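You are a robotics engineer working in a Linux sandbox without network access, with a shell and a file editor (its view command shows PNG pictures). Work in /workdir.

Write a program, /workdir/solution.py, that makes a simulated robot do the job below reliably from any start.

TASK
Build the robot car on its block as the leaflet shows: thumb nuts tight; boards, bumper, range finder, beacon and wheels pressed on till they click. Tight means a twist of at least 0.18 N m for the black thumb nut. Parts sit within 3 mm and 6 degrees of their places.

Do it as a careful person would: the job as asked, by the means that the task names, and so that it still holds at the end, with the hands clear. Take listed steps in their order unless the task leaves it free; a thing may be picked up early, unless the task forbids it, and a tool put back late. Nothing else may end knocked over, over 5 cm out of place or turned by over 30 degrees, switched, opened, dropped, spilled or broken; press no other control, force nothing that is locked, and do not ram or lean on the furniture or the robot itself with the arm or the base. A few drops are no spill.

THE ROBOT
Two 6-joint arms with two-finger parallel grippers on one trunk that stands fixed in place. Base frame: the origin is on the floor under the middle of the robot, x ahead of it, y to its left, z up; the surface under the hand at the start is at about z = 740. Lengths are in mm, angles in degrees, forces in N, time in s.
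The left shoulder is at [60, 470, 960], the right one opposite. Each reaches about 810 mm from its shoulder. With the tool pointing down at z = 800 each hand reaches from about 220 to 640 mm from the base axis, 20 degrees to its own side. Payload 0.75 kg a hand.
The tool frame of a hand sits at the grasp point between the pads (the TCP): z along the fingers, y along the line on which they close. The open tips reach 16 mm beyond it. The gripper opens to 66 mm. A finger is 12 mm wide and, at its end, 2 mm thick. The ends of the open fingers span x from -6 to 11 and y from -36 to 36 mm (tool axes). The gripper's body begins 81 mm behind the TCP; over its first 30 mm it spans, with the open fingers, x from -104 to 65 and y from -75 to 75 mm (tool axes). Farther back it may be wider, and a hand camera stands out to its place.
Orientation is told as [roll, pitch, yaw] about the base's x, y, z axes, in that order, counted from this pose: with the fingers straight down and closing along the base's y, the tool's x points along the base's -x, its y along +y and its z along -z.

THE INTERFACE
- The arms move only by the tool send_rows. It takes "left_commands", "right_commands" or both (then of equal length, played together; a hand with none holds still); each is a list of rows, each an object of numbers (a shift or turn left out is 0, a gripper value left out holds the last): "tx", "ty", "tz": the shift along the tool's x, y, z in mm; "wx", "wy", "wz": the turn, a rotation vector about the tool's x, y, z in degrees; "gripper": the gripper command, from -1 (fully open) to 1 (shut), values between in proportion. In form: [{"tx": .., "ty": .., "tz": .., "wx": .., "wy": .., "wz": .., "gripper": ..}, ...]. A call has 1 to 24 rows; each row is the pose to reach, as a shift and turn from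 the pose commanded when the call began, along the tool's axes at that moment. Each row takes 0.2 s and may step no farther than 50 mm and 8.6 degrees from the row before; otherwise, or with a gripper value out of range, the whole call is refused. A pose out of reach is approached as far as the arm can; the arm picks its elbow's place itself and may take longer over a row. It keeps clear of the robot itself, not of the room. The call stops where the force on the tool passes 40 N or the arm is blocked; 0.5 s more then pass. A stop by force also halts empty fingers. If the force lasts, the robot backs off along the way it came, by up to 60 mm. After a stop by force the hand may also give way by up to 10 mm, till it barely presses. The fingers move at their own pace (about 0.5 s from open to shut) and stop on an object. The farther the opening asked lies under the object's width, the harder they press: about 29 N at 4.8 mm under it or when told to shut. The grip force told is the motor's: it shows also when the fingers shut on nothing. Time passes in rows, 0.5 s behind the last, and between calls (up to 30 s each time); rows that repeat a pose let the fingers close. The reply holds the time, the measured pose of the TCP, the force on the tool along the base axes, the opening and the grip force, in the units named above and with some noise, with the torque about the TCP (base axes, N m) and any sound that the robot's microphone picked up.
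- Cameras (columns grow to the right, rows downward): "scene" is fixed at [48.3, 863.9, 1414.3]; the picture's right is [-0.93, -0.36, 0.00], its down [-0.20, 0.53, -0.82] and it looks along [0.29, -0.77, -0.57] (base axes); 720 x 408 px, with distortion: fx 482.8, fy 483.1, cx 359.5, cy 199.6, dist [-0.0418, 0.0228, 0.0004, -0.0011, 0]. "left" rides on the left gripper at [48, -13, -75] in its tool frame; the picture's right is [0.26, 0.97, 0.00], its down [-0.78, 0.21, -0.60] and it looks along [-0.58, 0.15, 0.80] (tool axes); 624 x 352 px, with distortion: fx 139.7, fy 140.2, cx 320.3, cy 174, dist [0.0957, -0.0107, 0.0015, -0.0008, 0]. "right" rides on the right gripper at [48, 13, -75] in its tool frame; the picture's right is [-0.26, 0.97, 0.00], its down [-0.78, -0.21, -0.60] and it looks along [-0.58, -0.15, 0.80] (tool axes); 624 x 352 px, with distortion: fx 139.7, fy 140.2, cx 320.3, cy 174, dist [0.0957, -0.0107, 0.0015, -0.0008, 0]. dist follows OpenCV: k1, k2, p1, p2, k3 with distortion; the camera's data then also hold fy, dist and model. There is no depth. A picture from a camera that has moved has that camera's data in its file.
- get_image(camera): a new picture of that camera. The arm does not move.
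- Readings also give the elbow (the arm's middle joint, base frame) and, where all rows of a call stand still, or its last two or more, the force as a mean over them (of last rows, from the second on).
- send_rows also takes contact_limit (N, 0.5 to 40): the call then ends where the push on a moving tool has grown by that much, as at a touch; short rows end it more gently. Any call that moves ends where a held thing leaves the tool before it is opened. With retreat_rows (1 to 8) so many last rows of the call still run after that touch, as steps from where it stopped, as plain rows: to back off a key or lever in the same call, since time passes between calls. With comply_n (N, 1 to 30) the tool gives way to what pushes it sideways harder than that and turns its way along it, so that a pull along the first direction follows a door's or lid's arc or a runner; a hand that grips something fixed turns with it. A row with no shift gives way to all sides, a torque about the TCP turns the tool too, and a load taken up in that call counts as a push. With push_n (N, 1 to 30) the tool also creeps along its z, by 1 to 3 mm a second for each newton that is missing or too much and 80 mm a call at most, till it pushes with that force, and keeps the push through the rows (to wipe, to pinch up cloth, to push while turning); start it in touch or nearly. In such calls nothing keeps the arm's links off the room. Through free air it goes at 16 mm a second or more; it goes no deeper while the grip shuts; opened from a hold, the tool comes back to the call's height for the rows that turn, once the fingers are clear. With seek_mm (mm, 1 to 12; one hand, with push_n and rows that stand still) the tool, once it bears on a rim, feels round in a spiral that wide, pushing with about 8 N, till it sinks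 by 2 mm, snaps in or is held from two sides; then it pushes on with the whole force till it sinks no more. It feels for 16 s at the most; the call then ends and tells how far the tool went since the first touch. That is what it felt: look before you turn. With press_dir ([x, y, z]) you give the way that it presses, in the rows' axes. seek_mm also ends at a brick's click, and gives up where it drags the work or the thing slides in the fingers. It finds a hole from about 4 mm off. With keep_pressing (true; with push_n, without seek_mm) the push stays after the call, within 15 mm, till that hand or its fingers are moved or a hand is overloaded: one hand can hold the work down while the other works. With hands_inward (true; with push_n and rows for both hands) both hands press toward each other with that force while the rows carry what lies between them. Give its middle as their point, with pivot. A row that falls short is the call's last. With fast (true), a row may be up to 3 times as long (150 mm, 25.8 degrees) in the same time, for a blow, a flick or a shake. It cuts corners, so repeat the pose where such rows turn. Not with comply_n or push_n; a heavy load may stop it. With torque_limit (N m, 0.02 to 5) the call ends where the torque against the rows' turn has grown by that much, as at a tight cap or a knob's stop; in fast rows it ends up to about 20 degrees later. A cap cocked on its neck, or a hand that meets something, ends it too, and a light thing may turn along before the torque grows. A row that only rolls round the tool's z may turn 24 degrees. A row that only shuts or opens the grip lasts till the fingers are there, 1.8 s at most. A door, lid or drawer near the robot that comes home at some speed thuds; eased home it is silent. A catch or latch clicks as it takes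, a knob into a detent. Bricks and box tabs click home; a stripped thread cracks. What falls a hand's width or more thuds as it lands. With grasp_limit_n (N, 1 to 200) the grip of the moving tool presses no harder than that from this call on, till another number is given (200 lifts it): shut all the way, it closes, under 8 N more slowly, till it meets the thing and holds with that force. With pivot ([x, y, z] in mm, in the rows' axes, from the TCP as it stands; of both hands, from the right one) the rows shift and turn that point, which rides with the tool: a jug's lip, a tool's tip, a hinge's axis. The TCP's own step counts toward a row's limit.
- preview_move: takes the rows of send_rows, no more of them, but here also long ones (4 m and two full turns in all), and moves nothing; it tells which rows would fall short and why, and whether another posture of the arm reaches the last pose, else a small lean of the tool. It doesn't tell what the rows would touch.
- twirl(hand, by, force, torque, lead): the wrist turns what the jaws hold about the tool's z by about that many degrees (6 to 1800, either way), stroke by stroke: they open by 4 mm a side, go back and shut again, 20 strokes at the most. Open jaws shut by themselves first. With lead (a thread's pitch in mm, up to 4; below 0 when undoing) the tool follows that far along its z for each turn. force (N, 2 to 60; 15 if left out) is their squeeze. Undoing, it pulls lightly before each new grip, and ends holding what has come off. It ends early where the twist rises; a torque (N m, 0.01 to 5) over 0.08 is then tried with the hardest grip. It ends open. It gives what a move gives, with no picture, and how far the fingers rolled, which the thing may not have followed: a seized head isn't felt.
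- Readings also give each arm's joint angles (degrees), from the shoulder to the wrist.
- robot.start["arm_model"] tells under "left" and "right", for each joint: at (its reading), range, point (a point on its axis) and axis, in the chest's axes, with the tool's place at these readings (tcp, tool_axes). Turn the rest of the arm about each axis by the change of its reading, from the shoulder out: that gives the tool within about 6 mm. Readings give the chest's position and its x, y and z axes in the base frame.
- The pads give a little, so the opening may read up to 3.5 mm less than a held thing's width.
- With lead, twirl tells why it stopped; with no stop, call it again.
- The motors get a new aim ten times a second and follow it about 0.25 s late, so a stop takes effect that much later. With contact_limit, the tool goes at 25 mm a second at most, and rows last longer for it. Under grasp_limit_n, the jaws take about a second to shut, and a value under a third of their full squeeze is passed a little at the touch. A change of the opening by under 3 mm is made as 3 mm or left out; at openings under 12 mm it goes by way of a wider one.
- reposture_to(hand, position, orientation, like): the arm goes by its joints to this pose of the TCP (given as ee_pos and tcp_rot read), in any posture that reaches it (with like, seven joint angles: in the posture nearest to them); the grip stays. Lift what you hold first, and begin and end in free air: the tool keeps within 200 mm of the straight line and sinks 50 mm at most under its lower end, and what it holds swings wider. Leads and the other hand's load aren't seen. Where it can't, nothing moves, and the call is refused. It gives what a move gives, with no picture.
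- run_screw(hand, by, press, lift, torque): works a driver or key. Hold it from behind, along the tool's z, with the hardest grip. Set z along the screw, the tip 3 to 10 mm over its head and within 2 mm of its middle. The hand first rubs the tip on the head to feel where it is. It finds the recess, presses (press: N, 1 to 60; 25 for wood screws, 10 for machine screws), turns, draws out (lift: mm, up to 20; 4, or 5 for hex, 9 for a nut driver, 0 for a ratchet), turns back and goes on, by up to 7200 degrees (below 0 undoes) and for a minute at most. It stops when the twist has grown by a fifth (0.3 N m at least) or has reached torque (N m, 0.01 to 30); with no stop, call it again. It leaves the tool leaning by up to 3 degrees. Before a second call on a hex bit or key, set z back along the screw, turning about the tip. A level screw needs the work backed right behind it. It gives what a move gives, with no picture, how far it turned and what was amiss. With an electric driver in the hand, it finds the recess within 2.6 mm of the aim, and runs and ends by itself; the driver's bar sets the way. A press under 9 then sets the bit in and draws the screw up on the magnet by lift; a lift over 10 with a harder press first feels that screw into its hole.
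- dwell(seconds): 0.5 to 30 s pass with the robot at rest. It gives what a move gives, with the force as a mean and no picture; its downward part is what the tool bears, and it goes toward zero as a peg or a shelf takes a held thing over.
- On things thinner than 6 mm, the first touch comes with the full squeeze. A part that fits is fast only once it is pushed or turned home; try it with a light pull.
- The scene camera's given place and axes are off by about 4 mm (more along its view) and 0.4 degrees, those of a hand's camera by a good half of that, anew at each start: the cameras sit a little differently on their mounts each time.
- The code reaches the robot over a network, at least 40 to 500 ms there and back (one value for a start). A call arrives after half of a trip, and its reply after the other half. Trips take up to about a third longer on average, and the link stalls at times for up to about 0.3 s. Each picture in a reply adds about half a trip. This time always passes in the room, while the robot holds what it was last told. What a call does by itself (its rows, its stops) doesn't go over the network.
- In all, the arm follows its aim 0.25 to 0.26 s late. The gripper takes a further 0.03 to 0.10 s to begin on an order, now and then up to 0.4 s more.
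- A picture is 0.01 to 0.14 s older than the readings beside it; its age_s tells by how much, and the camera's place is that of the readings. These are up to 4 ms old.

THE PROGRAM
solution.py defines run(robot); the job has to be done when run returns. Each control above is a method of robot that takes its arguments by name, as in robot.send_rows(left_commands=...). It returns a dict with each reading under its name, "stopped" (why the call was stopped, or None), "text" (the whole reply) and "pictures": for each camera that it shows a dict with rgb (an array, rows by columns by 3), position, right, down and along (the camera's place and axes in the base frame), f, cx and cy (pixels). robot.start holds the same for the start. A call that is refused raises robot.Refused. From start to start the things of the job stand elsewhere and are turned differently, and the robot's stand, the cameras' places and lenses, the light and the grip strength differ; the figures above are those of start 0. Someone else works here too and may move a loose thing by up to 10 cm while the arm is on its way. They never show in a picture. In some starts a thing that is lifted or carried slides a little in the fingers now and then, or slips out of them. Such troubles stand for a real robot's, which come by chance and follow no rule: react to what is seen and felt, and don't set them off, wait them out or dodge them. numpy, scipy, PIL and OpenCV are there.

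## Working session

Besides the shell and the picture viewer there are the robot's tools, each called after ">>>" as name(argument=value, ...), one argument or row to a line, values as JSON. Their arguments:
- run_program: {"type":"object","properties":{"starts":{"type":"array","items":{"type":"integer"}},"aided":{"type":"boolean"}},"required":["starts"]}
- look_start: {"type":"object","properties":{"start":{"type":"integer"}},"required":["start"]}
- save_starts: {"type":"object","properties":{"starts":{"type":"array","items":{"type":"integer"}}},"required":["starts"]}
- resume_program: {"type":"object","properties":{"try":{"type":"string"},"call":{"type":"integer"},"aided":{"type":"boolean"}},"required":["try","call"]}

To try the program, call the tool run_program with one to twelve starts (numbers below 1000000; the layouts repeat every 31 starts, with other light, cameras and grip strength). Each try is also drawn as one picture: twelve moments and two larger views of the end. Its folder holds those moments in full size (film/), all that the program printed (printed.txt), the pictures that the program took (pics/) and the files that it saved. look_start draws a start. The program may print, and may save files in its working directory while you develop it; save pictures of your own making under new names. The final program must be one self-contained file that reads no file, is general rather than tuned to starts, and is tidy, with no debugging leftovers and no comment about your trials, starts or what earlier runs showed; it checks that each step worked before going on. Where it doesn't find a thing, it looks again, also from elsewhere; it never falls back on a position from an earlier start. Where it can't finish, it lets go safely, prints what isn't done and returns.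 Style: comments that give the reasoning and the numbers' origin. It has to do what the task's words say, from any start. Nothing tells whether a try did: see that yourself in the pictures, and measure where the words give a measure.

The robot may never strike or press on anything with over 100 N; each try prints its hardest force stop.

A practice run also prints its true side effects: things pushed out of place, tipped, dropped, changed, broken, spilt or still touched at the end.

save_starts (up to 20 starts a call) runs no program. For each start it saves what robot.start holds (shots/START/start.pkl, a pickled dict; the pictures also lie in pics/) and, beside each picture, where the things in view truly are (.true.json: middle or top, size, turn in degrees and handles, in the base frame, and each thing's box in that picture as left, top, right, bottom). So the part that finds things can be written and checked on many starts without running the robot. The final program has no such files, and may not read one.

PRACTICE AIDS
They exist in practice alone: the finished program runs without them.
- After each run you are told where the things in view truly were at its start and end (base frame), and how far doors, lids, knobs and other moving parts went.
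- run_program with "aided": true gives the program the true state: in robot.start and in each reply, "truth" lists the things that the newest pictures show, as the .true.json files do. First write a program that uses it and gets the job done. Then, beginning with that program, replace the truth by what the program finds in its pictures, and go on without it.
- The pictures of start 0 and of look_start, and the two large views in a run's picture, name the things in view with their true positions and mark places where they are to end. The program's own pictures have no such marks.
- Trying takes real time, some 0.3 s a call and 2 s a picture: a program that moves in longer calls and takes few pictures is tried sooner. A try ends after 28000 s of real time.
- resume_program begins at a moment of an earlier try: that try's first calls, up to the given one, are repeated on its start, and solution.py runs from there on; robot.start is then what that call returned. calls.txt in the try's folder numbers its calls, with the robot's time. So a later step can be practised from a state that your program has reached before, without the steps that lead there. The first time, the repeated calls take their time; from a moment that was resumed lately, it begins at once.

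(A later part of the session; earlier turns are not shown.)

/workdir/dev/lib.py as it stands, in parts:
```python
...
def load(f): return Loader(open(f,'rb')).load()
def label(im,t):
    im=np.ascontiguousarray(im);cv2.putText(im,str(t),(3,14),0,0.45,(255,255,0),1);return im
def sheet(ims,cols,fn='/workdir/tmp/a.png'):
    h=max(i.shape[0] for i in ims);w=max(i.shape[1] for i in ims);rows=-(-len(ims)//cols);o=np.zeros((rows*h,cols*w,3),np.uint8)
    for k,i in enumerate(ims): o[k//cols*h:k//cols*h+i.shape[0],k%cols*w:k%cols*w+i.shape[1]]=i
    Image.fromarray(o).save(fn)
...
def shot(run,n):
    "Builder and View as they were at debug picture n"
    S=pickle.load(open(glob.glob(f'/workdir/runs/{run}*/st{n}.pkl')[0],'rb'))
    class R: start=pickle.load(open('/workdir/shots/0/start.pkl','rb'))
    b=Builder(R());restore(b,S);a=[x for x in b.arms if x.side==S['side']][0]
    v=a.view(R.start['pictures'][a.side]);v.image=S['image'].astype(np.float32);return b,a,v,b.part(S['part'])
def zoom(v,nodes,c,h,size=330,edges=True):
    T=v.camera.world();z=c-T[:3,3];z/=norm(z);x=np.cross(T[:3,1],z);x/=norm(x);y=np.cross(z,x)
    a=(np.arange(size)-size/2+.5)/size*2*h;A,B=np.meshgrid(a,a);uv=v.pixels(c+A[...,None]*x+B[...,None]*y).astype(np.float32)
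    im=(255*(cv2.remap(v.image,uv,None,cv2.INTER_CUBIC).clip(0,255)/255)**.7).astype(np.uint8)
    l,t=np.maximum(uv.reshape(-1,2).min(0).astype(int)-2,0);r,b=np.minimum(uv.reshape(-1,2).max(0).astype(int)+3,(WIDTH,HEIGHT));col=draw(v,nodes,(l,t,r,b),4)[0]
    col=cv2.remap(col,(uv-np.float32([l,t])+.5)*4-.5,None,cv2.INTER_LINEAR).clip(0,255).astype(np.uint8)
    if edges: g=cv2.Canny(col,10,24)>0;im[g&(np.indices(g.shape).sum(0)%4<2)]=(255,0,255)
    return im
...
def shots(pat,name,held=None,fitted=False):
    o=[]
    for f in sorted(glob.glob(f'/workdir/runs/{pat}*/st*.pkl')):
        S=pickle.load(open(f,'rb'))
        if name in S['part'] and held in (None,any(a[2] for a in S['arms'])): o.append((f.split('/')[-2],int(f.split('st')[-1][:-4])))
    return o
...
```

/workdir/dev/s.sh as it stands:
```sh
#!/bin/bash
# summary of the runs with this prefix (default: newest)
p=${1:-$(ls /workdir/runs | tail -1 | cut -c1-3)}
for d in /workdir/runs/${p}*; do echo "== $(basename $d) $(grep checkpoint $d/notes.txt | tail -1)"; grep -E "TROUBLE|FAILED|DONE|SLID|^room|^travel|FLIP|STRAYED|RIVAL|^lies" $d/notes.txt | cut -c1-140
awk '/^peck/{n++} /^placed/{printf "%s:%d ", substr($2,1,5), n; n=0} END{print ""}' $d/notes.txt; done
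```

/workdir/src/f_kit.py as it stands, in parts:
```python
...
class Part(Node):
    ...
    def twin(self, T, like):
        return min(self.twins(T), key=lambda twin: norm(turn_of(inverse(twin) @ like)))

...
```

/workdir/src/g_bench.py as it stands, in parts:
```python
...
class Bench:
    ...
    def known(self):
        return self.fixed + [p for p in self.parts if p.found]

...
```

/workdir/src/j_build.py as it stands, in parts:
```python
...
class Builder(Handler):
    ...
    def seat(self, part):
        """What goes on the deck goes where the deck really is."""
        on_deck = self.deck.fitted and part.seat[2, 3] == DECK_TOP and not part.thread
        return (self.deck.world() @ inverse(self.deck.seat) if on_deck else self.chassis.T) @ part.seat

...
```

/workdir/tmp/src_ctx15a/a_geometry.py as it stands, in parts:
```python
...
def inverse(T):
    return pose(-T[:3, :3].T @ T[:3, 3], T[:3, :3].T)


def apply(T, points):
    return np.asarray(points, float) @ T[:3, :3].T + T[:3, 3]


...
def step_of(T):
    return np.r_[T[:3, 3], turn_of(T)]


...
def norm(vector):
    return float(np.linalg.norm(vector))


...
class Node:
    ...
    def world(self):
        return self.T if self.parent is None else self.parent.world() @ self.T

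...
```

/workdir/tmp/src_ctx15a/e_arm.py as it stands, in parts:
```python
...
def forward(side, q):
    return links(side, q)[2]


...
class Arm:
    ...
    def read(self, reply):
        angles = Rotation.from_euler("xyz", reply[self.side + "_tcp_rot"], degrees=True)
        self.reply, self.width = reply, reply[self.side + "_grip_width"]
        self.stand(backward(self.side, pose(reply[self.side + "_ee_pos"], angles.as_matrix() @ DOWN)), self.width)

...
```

>>> run_program(
  starts=[74,75,76,77,78,79],
)

```text
start 74: the program ran to its end; ended at 2186 s after 1041 calls; force stops 0; side effects: none; picture: runs/072_start74/film.png
truly, at the start (base frame, mm): drive motor middle [579.0, 55.0, 751.0], turned -165.0 degrees; drive motor middle [630.0, -149.0, 751.0], turned 20.0 degrees; motor clamp middle [289.0, -56.0, 749.0], turned -19.0 degrees; cell pack middle [470.0, 410.0, 755.0], turned 56.0 degrees; short spacer middle [423.0, 112.0, 746.0], turned -160.0 degrees; long spacer middle [545.0, 214.0, 760.0], turned 107.0 degrees; car deck middle [556.0, -420.0, 771.0], turned -85.0 degrees; purple battery middle [453.0, 212.0, 763.0], turned -177.0 degrees; kit wheel middle [629.0, 166.0, 773.0], turned 93.0 degrees; kit wheel middle [601.0, -254.0, 773.0], turned 86.0 degrees; driver board middle [540.0, 315.0, 755.0], turned -67.0 degrees; bumper middle [312.0, 173.0, 750.0], turned 32.0 degrees; black thumb nut middle [545.0, -173.0, 747.0], turned 177.0 degrees; black thumb nut middle [453.0, -161.0, 747.0], turned 166.0 degrees; kit breadboard middle [312.0, -231.0, 745.0], turned 166.0 degrees; controller board middle [455.0, -278.0, 750.0], turned -91.0 degrees
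truly, at the end (base frame, mm): drive motor middle [570.0, -5.0, 795.0], turned 14.0 degrees; drive motor middle [570.0, -95.0, 795.0], turned 169.0 degrees; motor clamp middle [587.0, -50.0, 809.0], turned 91.0 degrees; cell pack middle [517.0, -50.0, 799.0], turned -90.0 degrees; car deck middle [512.0, -50.0, 834.0], turned -90.0 degrees; purple battery middle [614.0, -49.0, 850.0], turned 91.0 degrees; kit wheel middle [591.0, 20.0, 795.0], turned -180.0 degrees; kit wheel middle [592.0, -119.0, 795.0], turned 1.0 degrees; driver board middle [471.0, -50.0, 799.0], turned -90.0 degrees; bumper middle [408.0, -50.0, 794.0], turned -90.0 degrees; black thumb nut middle [437.0, -50.0, 835.0], turned -175.0 degrees; black thumb nut middle [587.0, -50.0, 834.0], turned -55.0 degrees; kit breadboard middle [477.0, -50.0, 832.0], turned -90.0 degrees; controller board middle [540.0, -50.0, 837.0], turned -89.0 degrees; range finder middle [409.0, -50.0, 842.0], turned -89.0 degrees; beacon middle [438.0, -80.0, 844.0], turned -178.0 degrees
Trouble: the left motor has slid too far in the jaws.
Trouble: the driver board doesn't click.
The front nut took a twist of 0.28 N m.
The rear nut took a twist of 0.40 N m.
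Trouble: the beacon isn't where it was.
The car is built.

start 75: the program ran to its end; ended at 2687 s after 1183 calls; force stops 0; side effects: none; picture: runs/072_start75/film.png
truly, at the start (base frame, mm): drive motor middle [513.0, 59.0, 751.0], turned 178.0 degrees; drive motor middle [578.0, -150.0, 751.0], turned -15.0 degrees; motor clamp middle [292.0, 198.0, 749.0], turned 126.0 degrees; cell pack middle [619.0, 240.0, 755.0], turned 126.0 degrees; short spacer middle [504.0, 277.0, 746.0], turned -1.0 degrees; long spacer middle [587.0, 35.0, 760.0], turned 55.0 degrees; car deck middle [598.0, -390.0, 771.0], turned -101.0 degrees; purple battery middle [405.0, 78.0, 763.0], turned -66.0 degrees; kit wheel middle [540.0, 153.0, 773.0], turned 95.0 degrees; kit wheel middle [598.0, -254.0, 773.0], turned 85.0 degrees; driver board middle [441.0, 254.0, 755.0], turned 82.0 degrees; bumper middle [332.0, 285.0, 750.0], turned 0.0 degrees; black thumb nut middle [281.0, -228.0, 747.0], turned 39.0 degrees; black thumb nut middle [286.0, -339.0, 747.0], turned -162.0 degrees; kit breadboard middle [446.0, -187.0, 745.0], turned 53.0 degrees; controller board middle [283.0, -141.0, 750.0], turned 135.0 degrees
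truly, at the end (base frame, mm): drive motor middle [569.0, -5.0, 795.0], turned 16.0 degrees; drive motor middle [570.0, -94.0, 795.0], turned 163.0 degrees; motor clamp middle [586.0, -50.0, 809.0], turned 89.0 degrees; cell pack middle [517.0, -49.0, 799.0], turned 90.0 degrees; car deck middle [512.0, -50.0, 834.0], turned -90.0 degrees; purple battery middle [613.0, -49.0, 850.0], turned -90.0 degrees; kit wheel middle [591.0, 20.0, 795.0], turned -180.0 degrees; kit wheel middle [592.0, -119.0, 795.0], turned 0.0 degrees; bumper middle [408.0, -50.0, 794.0], turned -90.0 degrees; black thumb nut middle [437.0, -50.0, 835.0], turned 137.0 degrees; black thumb nut middle [587.0, -50.0, 834.0], turned 167.0 degrees; kit breadboard middle [477.0, -50.0, 832.0], turned -90.0 degrees; controller board middle [540.0, -50.0, 837.0], turned -90.0 degrees; range finder middle [408.0, -50.0, 842.0], turned -90.0 degrees; beacon middle [438.0, -80.0, 844.0], turned 179.0 degrees; car chassis middle [512.0, -50.0, 802.0], turned -90.0 degrees
The front nut took a twist of 0.28 N m.
The rear nut took a twist of 0.29 N m.
Trouble: the breadboard has come loose.
Trouble: no hand has the reach and the room for the breadboard.
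Trouble: the left wheel has come loose.
The car is built.

start 76: the program ran to its end; ended at 2663 s after 1158 calls; force stops 0; side effects: none; picture: runs/072_start76/film.png
truly, at the start (base frame, mm): drive motor middle [479.0, 241.0, 751.0], turned -165.0 degrees; drive motor middle [593.0, -70.0, 751.0], turned 14.0 degrees; motor clamp middle [288.0, 378.0, 749.0], turned -163.0 degrees; cell pack middle [362.0, 233.0, 755.0], turned -44.0 degrees; short spacer middle [521.0, 389.0, 746.0], turned 129.0 degrees; long spacer middle [431.0, -83.0, 760.0], turned -150.0 degrees; car deck middle [550.0, -274.0, 771.0], turned -93.0 degrees; purple battery middle [571.0, 418.0, 763.0], turned 19.0 degrees; kit wheel middle [593.0, 286.0, 773.0], turned 92.0 degrees; kit wheel middle [583.0, -152.0, 773.0], turned 105.0 degrees; driver board middle [462.0, 308.0, 755.0], turned -8.0 degrees; bumper middle [495.0, 163.0, 750.0], turned 28.0 degrees; black thumb nut middle [376.0, -335.0, 747.0], turned 157.0 degrees; black thumb nut middle [415.0, 165.0, 747.0], turned -128.0 degrees; kit breadboard middle [486.0, -91.0, 745.0], turned -84.0 degrees; controller board middle [348.0, -97.0, 750.0], turned 77.0 degrees
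truly, at the end (base frame, mm): drive motor middle [570.0, 95.0, 795.0], turned 10.0 degrees; drive motor middle [570.0, 5.0, 795.0], turned 164.0 degrees; motor clamp middle [587.0, 50.0, 809.0], turned -91.0 degrees; cell pack middle [517.0, 51.0, 799.0], turned 89.0 degrees; car deck middle [512.0, 50.0, 834.0], turned -90.0 degrees; purple battery middle [614.0, 51.0, 850.0], turned 90.0 degrees; kit wheel middle [591.0, 120.0, 795.0], turned -180.0 degrees; kit wheel middle [592.0, -19.0, 795.0], turned 1.0 degrees; driver board middle [472.0, 50.0, 799.0], turned -90.0 degrees; bumper middle [409.0, 50.0, 794.0], turned -90.0 degrees; black thumb nut middle [438.0, 50.0, 835.0], turned 12.0 degrees; black thumb nut middle [588.0, 50.0, 834.0], turned -168.0 degrees; kit breadboard middle [477.0, 50.0, 832.0], turned -89.0 degrees; controller board middle [540.0, 50.0, 837.0], turned -90.0 degrees; range finder middle [409.0, 50.0, 842.0], turned -90.0 degrees; beacon middle [438.0, 20.0, 844.0], turned 173.0 degrees
The front nut took a twist of 0.39 N m.
The rear nut took a twist of 0.28 N m.
Trouble: the battery doesn't go in.
Trouble: the battery doesn't go in.
Trouble: the battery has slid too far in the jaws.
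Trouble: the range finder isn't where it was.
The car is built.

start 77: the program ran to its end; ended at 2212 s after 1012 calls; force stops 0; side effects: none; picture: runs/072_start77/film.png
truly, at the start (base frame, mm): drive motor middle [595.0, 194.0, 751.0], turned -157.0 degrees; drive motor middle [563.0, -42.0, 751.0], turned 2.0 degrees; motor clamp middle [673.0, 360.0, 749.0], turned -135.0 degrees; cell pack middle [297.0, 171.0, 755.0], turned 122.0 degrees; short spacer middle [490.0, 172.0, 746.0], turned 162.0 degrees; long spacer middle [334.0, -113.0, 760.0], turned -54.0 degrees; car deck middle [612.0, -328.0, 771.0], turned -120.0 degrees; purple battery middle [385.0, 135.0, 763.0], turned 164.0 degrees; kit wheel middle [499.0, 317.0, 773.0], turned 75.0 degrees; kit wheel middle [596.0, -154.0, 773.0], turned 86.0 degrees; driver board middle [356.0, 341.0, 755.0], turned 53.0 degrees; bumper middle [471.0, 455.0, 750.0], turned -83.0 degrees; black thumb nut middle [337.0, -161.0, 747.0], turned 38.0 degrees; black thumb nut middle [337.0, -30.0, 747.0], turned 166.0 degrees; kit breadboard middle [428.0, -75.0, 745.0], turned -125.0 degrees; controller board middle [513.0, -176.0, 750.0], turned -92.0 degrees
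truly, at the end (base frame, mm): drive motor middle [570.0, 95.0, 795.0], turned 15.0 degrees; drive motor middle [570.0, 6.0, 795.0], turned 170.0 degrees; motor clamp middle [588.0, 51.0, 809.0], turned 90.0 degrees; cell pack middle [518.0, 50.0, 799.0], turned -90.0 degrees; long spacer middle [438.0, 51.0, 804.0], turned -3.0 degrees; car deck middle [512.0, 51.0, 834.0], turned -90.0 degrees; purple battery middle [614.0, 51.0, 850.0], turned -90.0 degrees; kit wheel middle [591.0, 120.0, 795.0], turned -180.0 degrees; kit wheel middle [592.0, -19.0, 795.0], turned 0.0 degrees; driver board middle [472.0, 51.0, 799.0], turned -90.0 degrees; bumper middle [409.0, 51.0, 794.0], turned -90.0 degrees; black thumb nut middle [588.0, 50.0, 834.0], turned -75.0 degrees; black thumb nut middle [438.0, 51.0, 835.0], turned 130.0 degrees; kit breadboard middle [477.0, 51.0, 832.0], turned -90.0 degrees; controller board middle [540.0, 50.0, 837.0], turned -90.0 degrees; range finder middle [409.0, 51.0, 842.0], turned -90.0 degrees
Trouble: the bumper doesn't click.
The front nut took a twist of 0.30 N m.
The rear nut took a twist of 0.25 N m.
Trouble: the controller board fell out of the jaws.
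The car is built.

start 78: the program ran to its end; ended at 2060 s after 880 calls; force stops 0; side effects: none; picture: runs/072_start78/film.png
truly, at the start (base frame, mm): drive motor middle [621.0, 220.0, 751.0], turned 151.0 degrees; drive motor middle [613.0, -49.0, 751.0], turned 12.0 degrees; motor clamp middle [591.0, 479.0, 749.0], turned -111.0 degrees; cell pack middle [250.0, 193.0, 755.0], turned -16.0 degrees; short spacer middle [569.0, -111.0, 746.0], turned -14.0 degrees; long spacer middle [530.0, -128.0, 760.0], turned -142.0 degrees; car deck middle [604.0, -332.0, 771.0], turned -96.0 degrees; purple battery middle [319.0, 215.0, 763.0], turned 154.0 degrees; kit wheel middle [495.0, 287.0, 773.0], turned 101.0 degrees; kit wheel middle [627.0, -154.0, 773.0], turned 85.0 degrees; driver board middle [362.0, 462.0, 755.0], turned -84.0 degrees; bumper middle [518.0, 373.0, 750.0], turned 26.0 degrees; black thumb nut middle [535.0, -57.0, 747.0], turned -76.0 degrees; black thumb nut middle [458.0, 172.0, 747.0], turned 146.0 degrees; kit breadboard middle [343.0, -75.0, 745.0], turned 28.0 degrees; controller board middle [601.0, -227.0, 750.0], turned 178.0 degrees
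truly, at the end (base frame, mm): drive motor middle [570.0, 95.0, 795.0], turned 14.0 degrees; drive motor middle [570.0, 6.0, 795.0], turned -178.0 degrees; motor clamp middle [587.0, 51.0, 809.0], turned 92.0 degrees; cell pack middle [518.0, 51.0, 799.0], turned 90.0 degrees; car deck middle [512.0, 51.0, 834.0], turned -90.0 degrees; purple battery middle [613.0, 51.0, 850.0], turned -90.0 degrees; kit wheel middle [592.0, 120.0, 795.0], turned -180.0 degrees; kit wheel middle [592.0, -19.0, 795.0], turned 0.0 degrees; driver board middle [471.0, 50.0, 799.0], turned -90.0 degrees; bumper middle [408.0, 50.0, 794.0], turned -90.0 degrees; black thumb nut middle [437.0, 50.0, 835.0], turned -127.0 degrees; black thumb nut middle [587.0, 50.0, 834.0], turned 73.0 degrees; kit breadboard middle [476.0, 51.0, 832.0], turned -90.0 degrees; controller board middle [539.0, 50.0, 837.0], turned -90.0 degrees; range finder middle [408.0, 51.0, 842.0], turned -90.0 degrees; beacon middle [437.0, 21.0, 844.0], turned -168.0 degrees
Trouble: the short spacer isn't where it was.
Trouble: the deck fell out of the jaws.
The front nut took a twist of 0.34 N m.
The rear nut took a twist of 0.26 N m.
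The car is built.

start 79: the program ran to its end; ended at 2233 s after 1017 calls; force stops 0; side effects: none; picture: runs/072_start79/film.png
truly, at the start (base frame, mm): drive motor middle [625.0, 155.0, 751.0], turned -165.0 degrees; drive motor middle [597.0, -102.0, 751.0], turned 24.0 degrees; motor clamp middle [354.0, 425.0, 749.0], turned 132.0 degrees; cell pack middle [307.0, 35.0, 755.0], turned 86.0 degrees; short spacer middle [671.0, 409.0, 746.0], turned -167.0 degrees; long spacer middle [404.0, 272.0, 760.0], turned -167.0 degrees; car deck middle [437.0, -296.0, 771.0], turned -85.0 degrees; purple battery middle [462.0, 213.0, 763.0], turned 151.0 degrees; kit wheel middle [505.0, 286.0, 773.0], turned 89.0 degrees; kit wheel middle [605.0, -195.0, 773.0], turned 101.0 degrees; driver board middle [574.0, 355.0, 755.0], turned -144.0 degrees; bumper middle [437.0, 522.0, 750.0], turned 88.0 degrees; black thumb nut middle [415.0, -118.0, 747.0], turned 40.0 degrees; black thumb nut middle [343.0, 149.0, 747.0], turned 146.0 degrees; kit breadboard middle [696.0, -267.0, 745.0], turned -117.0 degrees; controller board middle [502.0, -156.0, 750.0], turned 170.0 degrees
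truly, at the end (base frame, mm): drive motor middle [570.0, 95.0, 795.0], turned 12.0 degrees; drive motor middle [570.0, 5.0, 795.0], turned 169.0 degrees; motor clamp middle [587.0, 50.0, 809.0], turned 89.0 degrees; cell pack middle [517.0, 50.0, 799.0], turned 90.0 degrees; car deck middle [512.0, 51.0, 834.0], turned -90.0 degrees; purple battery middle [613.0, 51.0, 850.0], turned -90.0 degrees; kit wheel middle [591.0, 120.0, 795.0], turned -180.0 degrees; kit wheel middle [592.0, -19.0, 795.0], turned 1.0 degrees; driver board middle [471.0, 50.0, 799.0], turned -90.0 degrees; bumper middle [408.0, 50.0, 794.0], turned -90.0 degrees; black thumb nut middle [437.0, 50.0, 835.0], turned 88.0 degrees; black thumb nut middle [587.0, 51.0, 834.0], turned 130.0 degrees; kit breadboard middle [476.0, 51.0, 832.0], turned -90.0 degrees; controller board middle [539.0, 50.0, 837.0], turned -90.0 degrees; range finder middle [408.0, 51.0, 842.0], turned -90.0 degrees; beacon middle [437.0, 21.0, 844.0], turned -168.0 degrees
Trouble: the cell pack fell out of the jaws.
The front nut took a twist of 0.31 N m.
The rear nut took a twist of 0.26 N m.
Trouble: the battery isn't where it was.
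Trouble: the battery doesn't go in.
The car is built.
```

```bash
cd /workdir; bash dev/s.sh 072 | grep -v -E "^room|^FLIP|^travel" | cut -c1-150; grep -h -E "REPLAN|AS PLANNED|IN GUIDES|POP" runs/072*/notes.txt; grep -c "heard.*pop" runs/072*/log.txt
```

```text
== 072_start74 == checkpoint 1028 right wheel
TROUBLE the left motor has slid too far in the jaws
lies left motor True 1.17 [561.  63. 751.] [0. 0. 1.] -0.30
TROUBLE the driver board doesn't click
lies driver board True 1.01 [525. 320. 755.] [-0. -0.  1.] -0.12
TROUBLE the beacon isn't where it was
lies beacon True 1.37 [ 256. -120.  749.] [ 1. -0. -0.] -0.14
DONE
left:1 right:1 cell:1 motor:1 long:11 short:2 deck:1 front:1 front:0 rear:1 rear:0 batte:6 
== 072_start75 == checkpoint 1169 right wheel
lies breadboard True 0.67 [ 809. -222.  745.] [ 0.  0. -1.] -0.01
TROUBLE no hand has the reach and the room for the breadboard
lies left wheel True 1.25 [581.  80. 753.] [0. 1. 0.] -0.09
DONE
left:1 right:1 cell:1 motor:1 long:7 short:1 deck:1 front:1 front:0 rear:2 rear:0 batte:7 
== 072_start76 == checkpoint 1145 right wheel
TROUBLE the battery doesn't go in
lies battery True 0.92 [566. 420. 763.] [ 0. -0.  1.] -0.93
TROUBLE the battery doesn't go in
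lies battery True 0.94 [568. 421. 763.] [0. 0. 1.] -1.01
SLID battery 0.11 [0.32 0.21] [ -9.97  -0.02   2.3   -1.88 -19.98   0.45] 24.70
TROUBLE the battery has slid too far in the jaws
lies battery True 1.02 [580. 409. 763.] [0. 0. 1.] -1.07
TROUBLE the range finder isn't where it was
lies range finder True 1.06 [259. -55. 754.] [-0. -0.  1.] 0.56
SLID range finder 0.06 [0.54 0.19] [-1.75 -0.42 -5.23 -0.05 -0.79 -0.11] 43.90
DONE
left:1 right:2 cell:1 motor:1 long:3 short:2 deck:1 front:1 front:0 rear:1 rear:0 batte:46 
== 072_start77 == checkpoint 999 right wheel
TROUBLE the bumper doesn't click
lies bumper True 1.55 [465. 459. 750.] [ 0. -0.  1.] -0.23
TROUBLE the controller board fell out of the jaws
lies controller board True 1.32 [311. -49. 750.] [-0.  0.  1.] -0.22
SLID breadboard 0.31 [0.52 0.3 ] [-2.87 -0.06  1.22 -0.17 -0.38 -0.13] 42.80
SLID battery 0.23 [0.39 0.26] [-4.07  0.06  6.31 -0.06 -2.97  0.07] 24.80
DONE
left:1 right:5 cell:1 motor:1 long:15 short:1 deck:1 front:1 front:0 rear:1 rear:0 batte:14 
== 072_start78 == checkpoint 867 right wheel
TROUBLE the short spacer isn't where it was
lies short spacer True 1.22 [227.  -4. 746.] [ 0. -0.  1.] -0.18
TROUBLE the deck fell out of the jaws
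lies deck True 2.00 [ 592. -323.  770.] [-0.    0.01  1.  ] 18.33
DONE
left:1 right:3 cell:1 motor:1 long:4 short:1 deck:1 front:1 front:0 rear:1 rear:0 batte:3 
== 072_start79 == checkpoint 1004 right wheel
TROUBLE the cell pack fell out of the jaws
lies cell pack True 1.21 [277.  43. 756.] [-0. -0. -1.] 1.21
TROUBLE the battery isn't where it was
lies battery True 0.92 [459. 213. 764.] [-0.  0.  1.] 0.12
SLID battery 0.32 [0.48 0.37] [-3.1   0.07  1.73  0.03 -6.41  0.26] 24.90
TROUBLE the battery doesn't go in
lies battery True 0.94 [459. 214. 764.] [-0.  0.  1.] 0.17
DONE
left:1 right:1 cell:1 motor:2 long:6 long:0 short:1 deck:1 front:1 front:0 rear:1 rear:0 batte:24 
AS PLANNED -1.07
AS PLANNED -0.86
IN GUIDES? breadboard 0.68 [ 0.07  0.22  0.79  0.28 -0.27  0.09]
POP left wheel
runs/072_start74/log.txt:0
runs/072_start75/log.txt:1
runs/072_start76/log.txt:0
runs/072_start77/log.txt:0
runs/072_start78/log.txt:0
runs/072_start79/log.txt:0
```

```bash
cd /workdir && for r in 76 79; do echo == $r; sed -n '/^leg battery/,/checkpoint.*battery/p' runs/072_start$r/notes.txt | grep -v -E "^examine|^chassis|^votes|^there|^gripping" | cut -c1-120 | awk '/^peck/{gsub(/peck /,"");gsub(/ +/," ");printf "%s; ",$0;next} /^  #/{next} {print}'; done
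```

```text
== 76
leg battery left 6.99 True lean [48, 48] [ 0.  0. 32.] slant 0 
width 24.80 26.00
[0 0 0] [ 2.89 0.42 16.68]; [0 0 0] [ 1.85 0.98 16.31]; [1.02 0.59 0. ] [ 2.68 0.22 16.28]; [-1.02 -0.59 0. ] [ 0.59 -1.72 23.25]; [0. 1.18 0. ] [ 0.94 0.25 16.17]; [-0. -1.18 0. ] [ 1.92 -1.55 16.37]; [-1.02 0.59 0. ] [ 1.17 0.1 16.12]; [ 1.02 -0.59 0. ] [ 3.33 -1.45 16.32]; [0 0 1] [ 2.3 -0.69 15.92]; [ 0 0 -1] [ 2.6 -1.32 15.83]; [ 2.06 0.6 -1. ] [ 3.76 -0.09 16.21]; [-1.8 1.16 0. ] [-1.54 -0.55 14.58]; [ 0.31 -2.12 1. ] [ 3.18 -0.9 16.02]; [ 1.4 1.62 -1. ] [ 2.93 0.51 15.93]; [-2.14 0. 0. ] [-1.15 -0.77 14.6 ]; [ 1.4 -1.62 1. ] [ 3.24 -3.49 16.17]; [ 0.31 2.12 -1. ] [ 2.06 1.68 15.93]; [-1.8 -1.16 0. ] [-0.62 -1.06 15.23]; [ 2.06 -0.6 1. ] [ 4.82 -0.93 15.78]; [-0.89 1.95 -1. ] [ 1.64 2.01 16.4 ]; [-0.89 -1.95 0. ] [ 1.68 -6.24 17.15]; TROUBLE the battery doesn't go in
lies battery True 0.92 [566. 420. 763.] [ 0. -0.  1.] -0.93
leading 24.50 [0.37 6.17 0.  ] [ 1.08  3.9  -0.17]
leading 24.50 [0.37 6.17 0.  ] [ 1.14  3.2  -0.69]
leading 24.50 [0.37 6.17 0.  ] [ 1.24  2.72 -1.21]
leg battery left 9.91 True lean [48, 48] [ 0.  0. 32.] slant 0 
width 24.80 26.00
[0 0 0] [ 2.22 -1.29 15.86]; [0 0 0] [ 1.02 -0.57 15.87]; [1.02 0.59 0. ] [ 2.07 0.5 15.93]; [-1.02 -0.59 0. ] [ 0.35 -1.53 20.13]; [0. 1.18 0. ] [ 1.49 0.58 16.21]; [-0. -1.18 0. ] [ 1.29 -1.49 16.08]; [-1.02 0.59 0. ] [ 0.22 -1.13 15.68]; [ 1.02 -0.59 0. ] [ 2.56 -1.37 16.06]; [0 0 1] [ 1.13 -0.81 15.93]; [ 0 0 -1] [ 1.78 -1.11 15.8 ]; [ 2.06 0.6 -1. ] [ 3.63 -0.54 15.95]; [-1.8 1.16 0. ] [ 0.8 -0.49 15.75]; [ 0.31 -2.12 1. ] [ 3.61 -4.05 16.87]; [ 1.4 1.62 -1. ] [ 2.85 0.2 15.99]; [-2.14 0. 0. ] [-0.91 -1.43 15.61]; [ 1.4 -1.62 1. ] [ 3.21 -1.28 16.21]; [ 0.31 2.12 -1. ] [ 2.32 1.57 16.91]; [-1.8 -1.16 0. ] [ 0.58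 -1.4 15.76]; [ 2.06 -0.6 1. ] [ 3.57 -1.22 16.19]; [-0.89 1.95 -1. ] [ 1.37 -0.14 15.72]; [-0.89 -1.95 0. ] [ 0.93 -1.58 15.83]; TROUBLE the battery doesn't go in
lies battery True 0.94 [568. 421. 763.] [0. 0. 1.] -1.01
leading 24.70 [0.54 5.85 0.  ] [ 1.27  3.48 -1.09]
leading 24.70 [0.54 5.85 0.  ] [ 1.67  3.48 -1.19]
leading 24.70 [0.54 5.85 0.  ] [ 2.21  2.95 -1.1 ]
leg battery left 12.48 True lean [43, 43] [ 0.  0. 32.] slant 12 
width 24.80 26.58
SLID battery 0.11 [0.32 0.21] [ -9.97  -0.02   2.3   -1.88 -19.98   0.45] 24.70
room -4.76 [-48.23  56.07  55.04  70.24  47.19  85.31]
TROUBLE the battery has slid too far in the jaws
short by [1.02 0.79 4.2 ]
lies battery True 1.02 [580. 409. 763.] [0. 0. 1.] -1.07
leading 24.70 [1.11 5.47 0.  ] [2.08 4.13 1.87]
leading 24.70 [1.11 5.47 0.  ] [2.1  3.88 1.56]
leading 24.70 [1.11 5.47 0.  ] [2.04 3.63 1.36]
leg battery left 12.49 True lean [43, 43] [ 0.  0. 32.] slant 12 
width 25.00 26.58
[0 0 0] [ 0.2 -1.8 14.2]; [0 0 0] [-1.09 -0.36 7.8 ]; lowered -2.31
car 0.47
placed battery 0.47 else 0.47 [ 0.93  0.17 -0.76] 1.23
== checkpoint 998 battery
== 79
leg battery left 7.90 True lean [48, 48] [ 0.  0. 32.] slant 0 
TROUBLE the battery isn't where it was
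lies battery True 0.92 [459. 213. 764.] [-0.  0.  1.] 0.12
leg battery left 10.56 True lean [48, 48] [ 0.  0. 32.] slant 0 
width 24.90 26.00
SLID battery 0.32 [0.48 0.37] [-3.1   0.07  1.73  0.03 -6.41  0.26] 24.90
[0 0 0] [ 0.06 -1.78 15.29]; [0 0 0] [ 1.35 -0.68 15.36]; [1.02 0.59 0. ] [ 2.56 -0.48 15.28]; [-1.02 -0.59 0. ] [ 0.95 -1.64 15.72]; [0. 1.18 0. ] [ 2.19 1.36 16.57]; [-0. -1.18 0. ] [ 1.04 -1.79 15.31]; [-1.02 0.59 0. ] [-1.44 -1.3 15.53]; [ 1.02 -0.59 0. ] [ 2.21 -1.51 15.71]; [0 0 1] [ 1.54 -1.57 15.31]; [ 0 0 -1] [ 0.04 -0.87 15.55]; [ 2.06 0.6 -1. ] [ 3.74 -0.38 15.88]; [-1.8 1.16 0. ] [-0.31 -1.02 15.29]; [ 0.31 -2.12 1. ] [ 1.97 -4.81 16.84]; [ 1.4 1.62 -1. ] [ 4.75 1.08 16.39]; [-2.14 0. 0. ] [-1.2 -1.46 15.03]; [ 1.4 -1.62 1. ] [ 1.72 -3.57 16.69]; [ 0.31 2.12 -1. ] [ 3.37 1.7 16.55]; [-1.8 -1.16 0. ] [-0.05 -1.78 15.14]; [ 2.06 -0.6 1. ] [ 3.81 -1.36 15.76]; [-0.89 1.95 -1. ] [ 1.46 1.27 16.62]; [-0.89 -1.95 0. ] [ 0.43 -2.07 15.42]; TROUBLE the battery doesn't go in
lies battery True 0.94 [459. 214. 764.] [-0.  0.  1.] 0.17
leg battery left 13.29 True lean [43, 43] [ 0.  0. 32.] slant 12 
width 24.90 26.58
[0 0 0] [-2.01 -0.21 6.61]; lowered -1.93
car 0.46
placed battery 0.57 else 0.63 [ 3.14 -1.69 -5.24] -1.91
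== checkpoint 877 battery
```

```bash
cd /workdir && cat > tmp/q.py <<'E'
import glob,re,numpy as np,collections,sys
np.set_printoptions(precision=1,suppress=True,linewidth=200)
name=sys.argv[1];zin=float(sys.argv[2])
for f in sorted(glob.glob('runs/06[6-9]*/notes.txt')+glob.glob('runs/07*/notes.txt')):
    L=open(f).read().splitlines();cur=None;out=[]
    for l in L:
        if m:=re.match(r'leg (.*) (left|right) ([\d.]+) (True|False) lean \[(\d+), (\d+)\] \[(.*)\] slant (\d+)',l):
            cur=dict(side=m[2],lean=m[6],at=m[7].split()[-1],slant=m[8],p=[],w=0,t='') if m[1]==name and m[4]=='True' else None
            if cur: out.append(cur)
        elif cur is not None and l.startswith('width'): cur['w']=float(l.split()[2])
        elif cur is not None and l.startswith('TILTED'): cur['t']='T'
        elif cur is not None and (m:=re.match(r'peck \[(.*)\] \[(.*)\]',l)): cur['p'].append((np.array(m[1].split(),float),np.array(m[2].split(),float)))
    for c in out:
        if c['p']:
            A=np.array([p[0] for p in c['p']]);O=np.array([p[1] for p in c['p']]);ok=O[:,2]<zin
            print(f[5:16],c['side'][0],c['lean'],c['at'],c['slant'],c['w'],c['t'],len(A),'in: aim',A[ok][:1].ravel(),'off',O[ok][:1].ravel(),'| rim drift',(O[~ok,:2]-A[~ok,:2]).mean(0) if (~ok).any() else '',np.median(O[~ok,2]).round(1) if (~ok).any() else '')
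E
python tmp/q.py battery 14; grep -n -A14 "def battery_model" src/b_models.py; grep -n -A22 "def deck_model" src/b_models.py
```

```text
066_start40 l 48 32. 0 26.0  1 in: aim [0. 0. 0.] off [-0.1  1.2  9.1] | rim drift  
066_start41 r 48 32. 0 26.0  1 in: aim [0. 0. 0.] off [ 0.2 -0.5  9. ] | rim drift  
066_start42 r 48 32. 0 26.0  1 in: aim [0. 0. 0.] off [0.  0.1 7. ] | rim drift  
067_start43 r 42 32. 0 26.0  1 in: aim [0. 0. 0.] off [-0.3  0.2  7.1] | rim drift  
067_start44 r 48 32. 0 26.0  1 in: aim [0. 0. 0.] off [0.1 0.1 7.9] | rim drift  
067_start45 l 48 32. 0 26.0  1 in: aim [0. 0. 0.] off [-1.6  0.5  2.8] | rim drift  
067_start53 l 60 39. 0 26.0  1 in: aim [0. 0. 0.] off [-0.2  0.1  7.9] | rim drift  
068_start47 l 48 32. 0 26.0  1 in: aim [0. 0. 0.] off [-1.   1.7  6.8] | rim drift  
068_start48 l 48 39. 0 26.0  1 in: aim [0. 0. 0.] off [-0.9  0.3  8.2] | rim drift  
068_start49 l 60 39. 0 26.0  1 in: aim [0. 0. 0.] off [-1.  -0.3 10.4] | rim drift  
068_start50 r 48 32. 0 26.0  1 in: aim [0. 0. 0.] off [-0.1 -1.5  7. ] | rim drift  
068_start51 r 42 32. 0 26.0  1 in: aim [0. 0. 0.] off [-2.   0.3  8. ] | rim drift  
068_start52 r 54 39. 0 26.0  2 in: aim [0. 0. 0.] off [ 2.5 -1.1 13.3] | rim drift [1.6 0.7] 16.7
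069_start62 l 48 32. 0 26.0  1 in: aim [0. 0. 0.] off [-1.1 -0.7 10.3] | rim drift  
069_start63 r 48 32. 0 26.0  1 in: aim [0. 0. 0.] off [ 0.2  0.1 12.2] | rim drift  
069_start64 l 48 32. 0 26.0  1 in: aim [0. 0. 0.] off [-0.2 -0.1  8.9] | rim drift  
069_start65 r 48 32. 0 26.0  1 in: aim [0. 0. 0.] off [-0.1  0.6 11.1] | rim drift  
069_start66 r 48 32. 0 26.0  1 in: aim [0. 0. 0.] off [-0.6  0.1  8.4] | rim drift  
069_start67 l 48 32. 0 26.0  1 in: aim [0. 0. 0.] off [-2.2 -0.8  4.9] | rim drift  
070_start48 l 48 32. 0 26.0  1 in: aim [0. 0. 0.] off [-0.4  1.6  6.5] | rim drift  
070_start49 l 60 39. 0 26.0  5 in: aim [0.  1.2 0. ] off [-0.4  0.9  7.4] | rim drift [ 1.9 -1.5] 17.8
070_start63 r 48 32. 0 26.0  1 in: aim [0. 0. 0.] off [-0.1  0.5  7.2] | rim drift  
070_start64 l 48 32. 0 26.0  1 in: aim [0. 0. 0.] off [-0.2 -0.1 11. ] | rim drift  
070_start65 r 48 32. 0 26.0  1 in: aim [0. 0. 0.] off [ 0.7 -0.6 10.2] | rim drift  
070_start67 l 48 32. 0 26.0  1 in: aim [0. 0. 0.] off [-1.5 -0.5  9.3] | rim drift  
071_start69 r 48 32. 0 26.0  1 in: aim [0. 0. 0.] off [ 0.7  0.3 11. ] | rim drift  
071_start71 l 48 32. 0 26.0  1 in: aim [0. 0. 0.] off [-0.4 -0.6  9.2] | rim drift  
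071_start72 r 48 32. 0 26.0  1 in: aim [0. 0. 0.] off [-0.4 -0.5  7.7] | rim drift  
071_start73 r 48 32. 0 26.0  1 in: aim [0. 0. 0.] off [-0.3 -0.1  8.7] | rim drift  
072_start74 r 42 32. 0 26.0  1 in: aim [0. 0. 0.] off [-0.9  0.1  7.5] | rim drift  
072_start75 r 48 32. 0 26.0  1 in: aim [0. 0. 0.] off [ 0.4 -0.1 10.4] | rim drift  
072_start76 l 48 32. 0 26.0  21 in: aim [] off [] | rim drift [ 1.9 -0.7] 16.2
072_start76 l 48 32. 0 26.0  21 in: aim [] off [] | rim drift [ 1.7 -0.9] 15.9
072_start76 l 43 32. 12 26.58  2 in: aim [0. 0. 0.] off [-1.1 -0.4  7.8] | rim drift [ 0.2 -1.8] 14.2
072_start77 l 42 32. 0 26.0  12 in: aim [ 2.1  0.6 -1. ] off [ 3.5 -0.8 13.9] | rim drift [ 1.6 -1.6] 17.6
072_start78 l 48 32. 0 26.0  1 in: aim [0. 0. 0.] off [-2.3 -0.8  6.1] | rim drift  
072_start79 l 48 32. 0 26.0  21 in: aim [] off [] | rim drift [ 1.4 -1.1] 15.6
072_start79 l 43 32. 12 26.58  1 in: aim [0. 0. 0.] off [-2.  -0.2  6.6] | rim drift  
180:def battery_model():
181-    half, end, top = P(8.5), P(13), P(46.1)
182-    return [prism(rounded((-half, half), (-end, end), 2), (0, top), PURPLE),
183-            box((1.2 - half, half - 1.2), (1.2 - end, end - 1.2), (top, top + 0.05), BLACK)] + [
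184-        rod((0, s * 6.4), 3.3, (top, top + 2), STEEL, sides=8) for s in SIDES]
185-
186-
187-def finder_model():
188-    foot, sole, back, board, half, plate = P(13.8), P(6.3), P(9.5), P(3.5), P(22.2), P(11.9)
189-    eye, level, radius, mesh, front = P(9.6), P(18.6), P(7.3), P(5.5), P(-8.9)
190-    return [box((back - 16, back), (-foot, foot), (0, sole), WHITE),
191-            box((board + 1.6, back), (-plate, plate), (sole, P(23.2)), WHITE),
192-            box((board, board + 1.6), (-half, half), (P(8.8), P(26.9)), (130, 48, 46))] + [
193-        solid for s in SIDES for solid in (rod((s * eye, level), radius, (front, board), (175, 175, 172), 0, 12),
194-                                           rod((s * eye, level), mesh, (front - 0.05, front), BLACK, 0, 12))]
60:def deck_model():
61-    top = P(4.6)
62-    solids = [prism(rounded((-114.5, 114.5), (-43, 43), P(6.1)), (0, top), LIGHT)]
63-    high = (top, P(9.7))
64-    solids += bay(P(-111.6), P(-93.5), P(15), P(5.5), high)          # range finder
65-    solids += bay(P(-58.6), P(-12.8), P(38.9), P(8.5), high)           # breadboard
66-    solids += bay(P(-3.9), P(58.6), P(39.8), P(8.6), high)               # controller board
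67-    front, rear, side, tall = P(91.8), P(111), P(14.1), (top, P(22.7))   # battery pocket
68-    solids += [box(xs, (-side - 2, side + 2), tall, BLACK) for xs in ((front - 2, front), (rear, rear + 2))]
69-    solids += [box((front, rear), (s * side, s * (side + 2)), tall, BLACK) for s in SIDES]
70-    solids += [box((front, rear), (-side, side), (top, top + 0.05), (70, 70, 70))]      # its floor is in the shade
71-    centre = (P(-74.6), P(-30))                                      # beacon ring
72-    inner, outer = circle(centre, P(6.6), 10), circle(centre, P(8.9), 10)
73-    solids += [prism([inner[k - 1], inner[k], outer[k - 1], outer[k]], high, BLACK) for k in range(10)]
74-    paint, y, barb, head, shaft = (top, top + 0.05), P(28.4), P(-74.1), P(9), P(3.1)
75-    solids += [prism([(P(-82.9), y), (barb, y - head), (barb, y + head)], paint, (215, 45, 40)),
76-               box((barb, P(-67.1)), (y - shaft, y + shaft), paint, (215, 45, 40))]
77-    return solids + [rod((s * 75, 0), 3.5, paint, (95, 90, 85)) for s in SIDES]
78-
79-
80-def stand_model():
81-    """The wooden H that the deck comes on, in the deck's frame."""
82-    bars = (((-74, -58), 25.5), ((-58, 45), 10), ((45, 61), 25.5))
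```

```bash
cd /workdir && sed -n '/^leg battery/,/TROUBLE/p' runs/072_start76/notes.txt | grep "  #" | head -12 | cut -c1-130; cat > tmp/q.py <<'E'
exec(open('/workdir/dev/lib.py').read())
np.set_printoptions(precision=1,suppress=True,linewidth=200)
ims=[]
for run,pick in (('072_start76',(2,4,8)),('072_start79',(2,4,8))):
    ss=sorted(n for r,n in shots(run,'battery',True))
    for k in pick:
        b,a,v,p=shot(run,ss[k]);c=apply(p.world(),(0,0,8))
        print(run,ss[k],step_of(inverse(p.twin(b.seat(p),p.world()))@p.world()),a.q)
        ims.append(label(zoom(v,b.known()+a.fingers,c,36,400),ss[k]))
sheet(ims,3)
E
python tmp/q.py
```

```text
  #656 see 0.68/111 block 0.58 tool [0.5 -0.2 -0.1 0.0 0.1 -0.1] part [-0.7 -0.1 -0.1 -0.0 -0.0 0.8]
  #658 see 0.65/139 block 0.58 tool [0.2 -0.1 -0.2 0.0 -0.0 0.0] part [0.0 0.2 -0.2 -0.0 -0.0 0.2]
  #663 see 0.57/156 block 0.57 tool [0.1 -0.0 0.0 0.0 0.0 0.0] part [0.4 -0.1 -1.1 -0.2 0.2 -0.1]
  #667 see 0.49/156 contr 0.40 tool [0.2 -0.0 -0.0 0.0 -0.0 -0.0] part [0.1 0.0 -0.1 -0.0 -0.2 -0.0]
  #669 see 0.46/157 contr 0.39 tool [-0.0 -0.1 -0.2 -0.0 -0.0 0.0] part [0.1 -0.0 -0.1 0.0 -0.6 -0.0]
  #679 see 0.49/157 contr 0.38 tool [-0.0 0.1 -0.1 0.0 0.0 -0.0] part [0.1 0.0 -0.1 -0.0 -0.4 -0.0]
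  #689 see 0.49/156 contr 0.39 tool [-0.1 -0.1 -0.1 0.0 0.0 -0.0] part [0.1 0.0 -0.1 -0.0 -0.3 -0.0]
  #699 see 0.52/159 contr 0.40 tool [-0.1 0.1 -0.2 0.0 -0.0 -0.0] part [0.1 0.0 -0.1 -0.0 -0.3 -0.0]
  #709 see 0.45/156 contr 0.41 tool [0.1 -0.2 -0.0 0.0 0.0 -0.0] part [0.0 -0.0 -0.1 -0.0 -0.3 -0.0]
  #719 see 0.45/160 contr 0.41 tool [-0.2 0.0 -0.1 0.0 0.0 -0.0] part [0.0 0.1 -0.0 -0.0 -0.1 0.0]
  #729 see 0.43/159 contr 0.39 tool [-0.1 -0.1 -0.3 0.1 -0.0 -0.0] part [-0.0 0.0 -0.0 0.0 -0.2 0.0]
  #791 see 0.71/113 block 0.57 tool [0.3 -0.0 -0.1 -0.0 0.1 -0.0] part [0.4 -0.1 -0.1 0.0 0.0 -0.4]
072_start76 669 [-1.3 -0.7 25.8  0.1 -0.9  0.1] [-45.6  56.9  41.6  40.4  54.  115. ]
072_start76 689 [-0.8 -0.6 23.2 -0.2 -0.3 -0.1] [-45.9  56.4  43.8  42.9  52.5 112.7]
072_start76 729 [-3.7  0.3 23.8  0.  -0.1  4.7] [-46.8  60.6  36.   44.1  58.3 110.2]
072_start79 764 [ 1.5  1.9 24.  -0.1 -0.3  0.1] [-47.7  54.9  49.4  55.8  49.5  99.9]
072_start79 784 [ 0.4  0.5 23.9 -0.1 -0.4 -0.1] [-47.7  54.9  49.1  54.6  49.7 101.1]
072_start79 824 [ 3.8  0.8 24.2 -0.2 -0.3  4.3] [-48.1  59.3  39.8  51.5  56.7 103.1]
```

View /workdir/tmp/a.png

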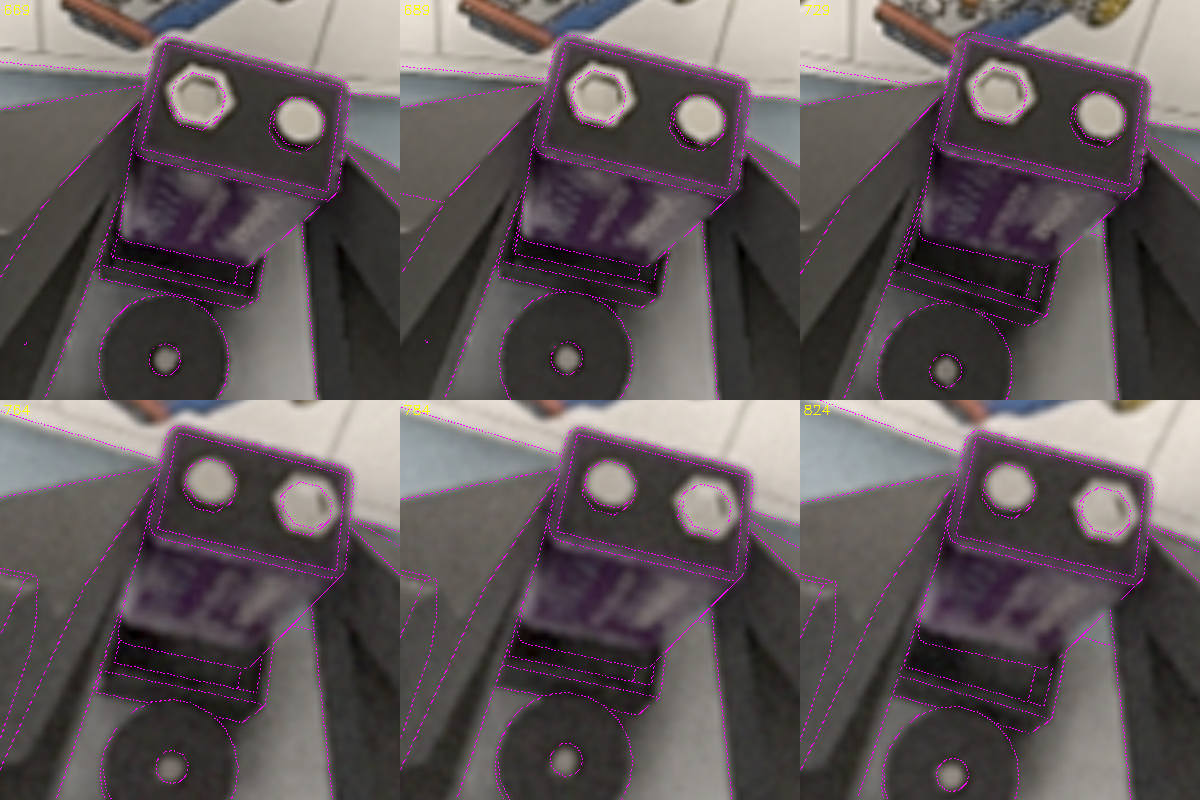

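```bash
cd /workdir && python tmp/q.py >/dev/null 2>&1; cat > tmp/q2.py <<'E'
exec(open('/workdir/dev/lib.py').read())
np.set_printoptions(precision=1,suppress=True,linewidth=200)
import collections
res=collections.defaultdict(list)
for d in sorted(glob.glob('/workdir/runs/06[6-9]*')+glob.glob('/workdir/runs/07*')):
    L=open(d+'/notes.txt').read().splitlines();cur=None;out=[];last=None
    for l in L:
        if m:=re.match(r'  #(\d+)',l): last=int(m[1])
        if m:=re.match(r'leg (.*) (left|right) ([\d.]+) (True|False) lean \[(\d+), (\d+)\]',l):
            cur=dict(name=m[1],side=m[2],lean=m[6],p=[],slid=0,fail=0) if m[4]=='True' else None
            if cur: out.append(cur)
        elif cur is not None and l.startswith('SLID'): cur['slid']=1
        elif cur is not None and l.startswith('TROUBLE'): cur['fail']=1;cur=None
        elif cur is not None and (m:=re.match(r'peck \[(.*)\] \[(.*)\]',l)):
            cur['p'].append((np.array(m[1].split(),float),np.array(m[2].split(),float)));cur.setdefault('st',last)
    for c in out:
        if len(c['p'])>=3 and 'wheel' not in c['name'] and c['name']!='deck':
            S=pickle.load(open(f"{d}/st{c['st']}.pkl",'rb'));a=S['arms'][c['side']=='left'][0]
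            T=forward(c['side'],a['q']+a['error'][:6]);y=T[:2,1]/norm(T[:2,1]);f=np.array([y[1],-y[0]]);f*=np.sign(f@T[:2,2]+1e-9)
            aim=c['p'][-1][0][:2]
            res[c['name']].append(f"{len(c['p'])}{'S'*c['slid']}{'!FAIL'*c['fail']}:L{c['lean']}({aim@f:.1f},{aim@y:.1f})")
for k,v in res.items(): print(k,' '.join(v))
E
python tmp/q2.py
```

```text
right motor 3:L24(1.0,0.6) 4:L55(-1.1,-0.5) 3:L48(1.0,0.6) 21:L38(-1.0,-1.9) 5:L38(0.0,-1.2) 3:L48(1.0,0.6)
short spacer 4S:L30(-1.2,0.1) 3:L42(-0.0,1.2) 3S:L30(1.2,-0.1)
range finder 6!FAIL:L6(0.0,1.2) 4:L6(-1.0,-0.6)
bumper 4:L18(0.6,1.0) 3:L24(-0.6,1.0) 12!FAIL:L18(-1.2,1.8) 4:L18(0.6,1.0)
left motor 3:L48(1.0,0.6) 5:L48(-0.0,1.2)
rear nut 15:L54(-2.1,-0.0) 4:L36(-0.7,-1.0) 3:L54(1.2,0.1) 3:L42(0.9,0.8)
motor clamp 3:L42(0.6,1.0)
controller board 12!FAIL:L48(1.2,1.8) 8S!FAIL:L24(0.6,1.0)
battery 5:L60(-0.0,1.2) 21!FAIL:L48(-0.9,1.9) 21!FAIL:L48(-0.9,1.9) 12S:L42(-1.8,-1.2) 21S!FAIL:L48(-0.9,1.9)
driver board 8S!FAIL:L12(1.0,-0.6) 8!FAIL:L42(1.0,0.6)
breadboard 4!FAIL:L30(0.6,-1.0) 4:L24(-0.6,1.0) 4:L24(-0.6,1.0)
cell pack 5:L48(-1.2,-0.0)
long spacer 5:L36(-0.5,1.1)
```

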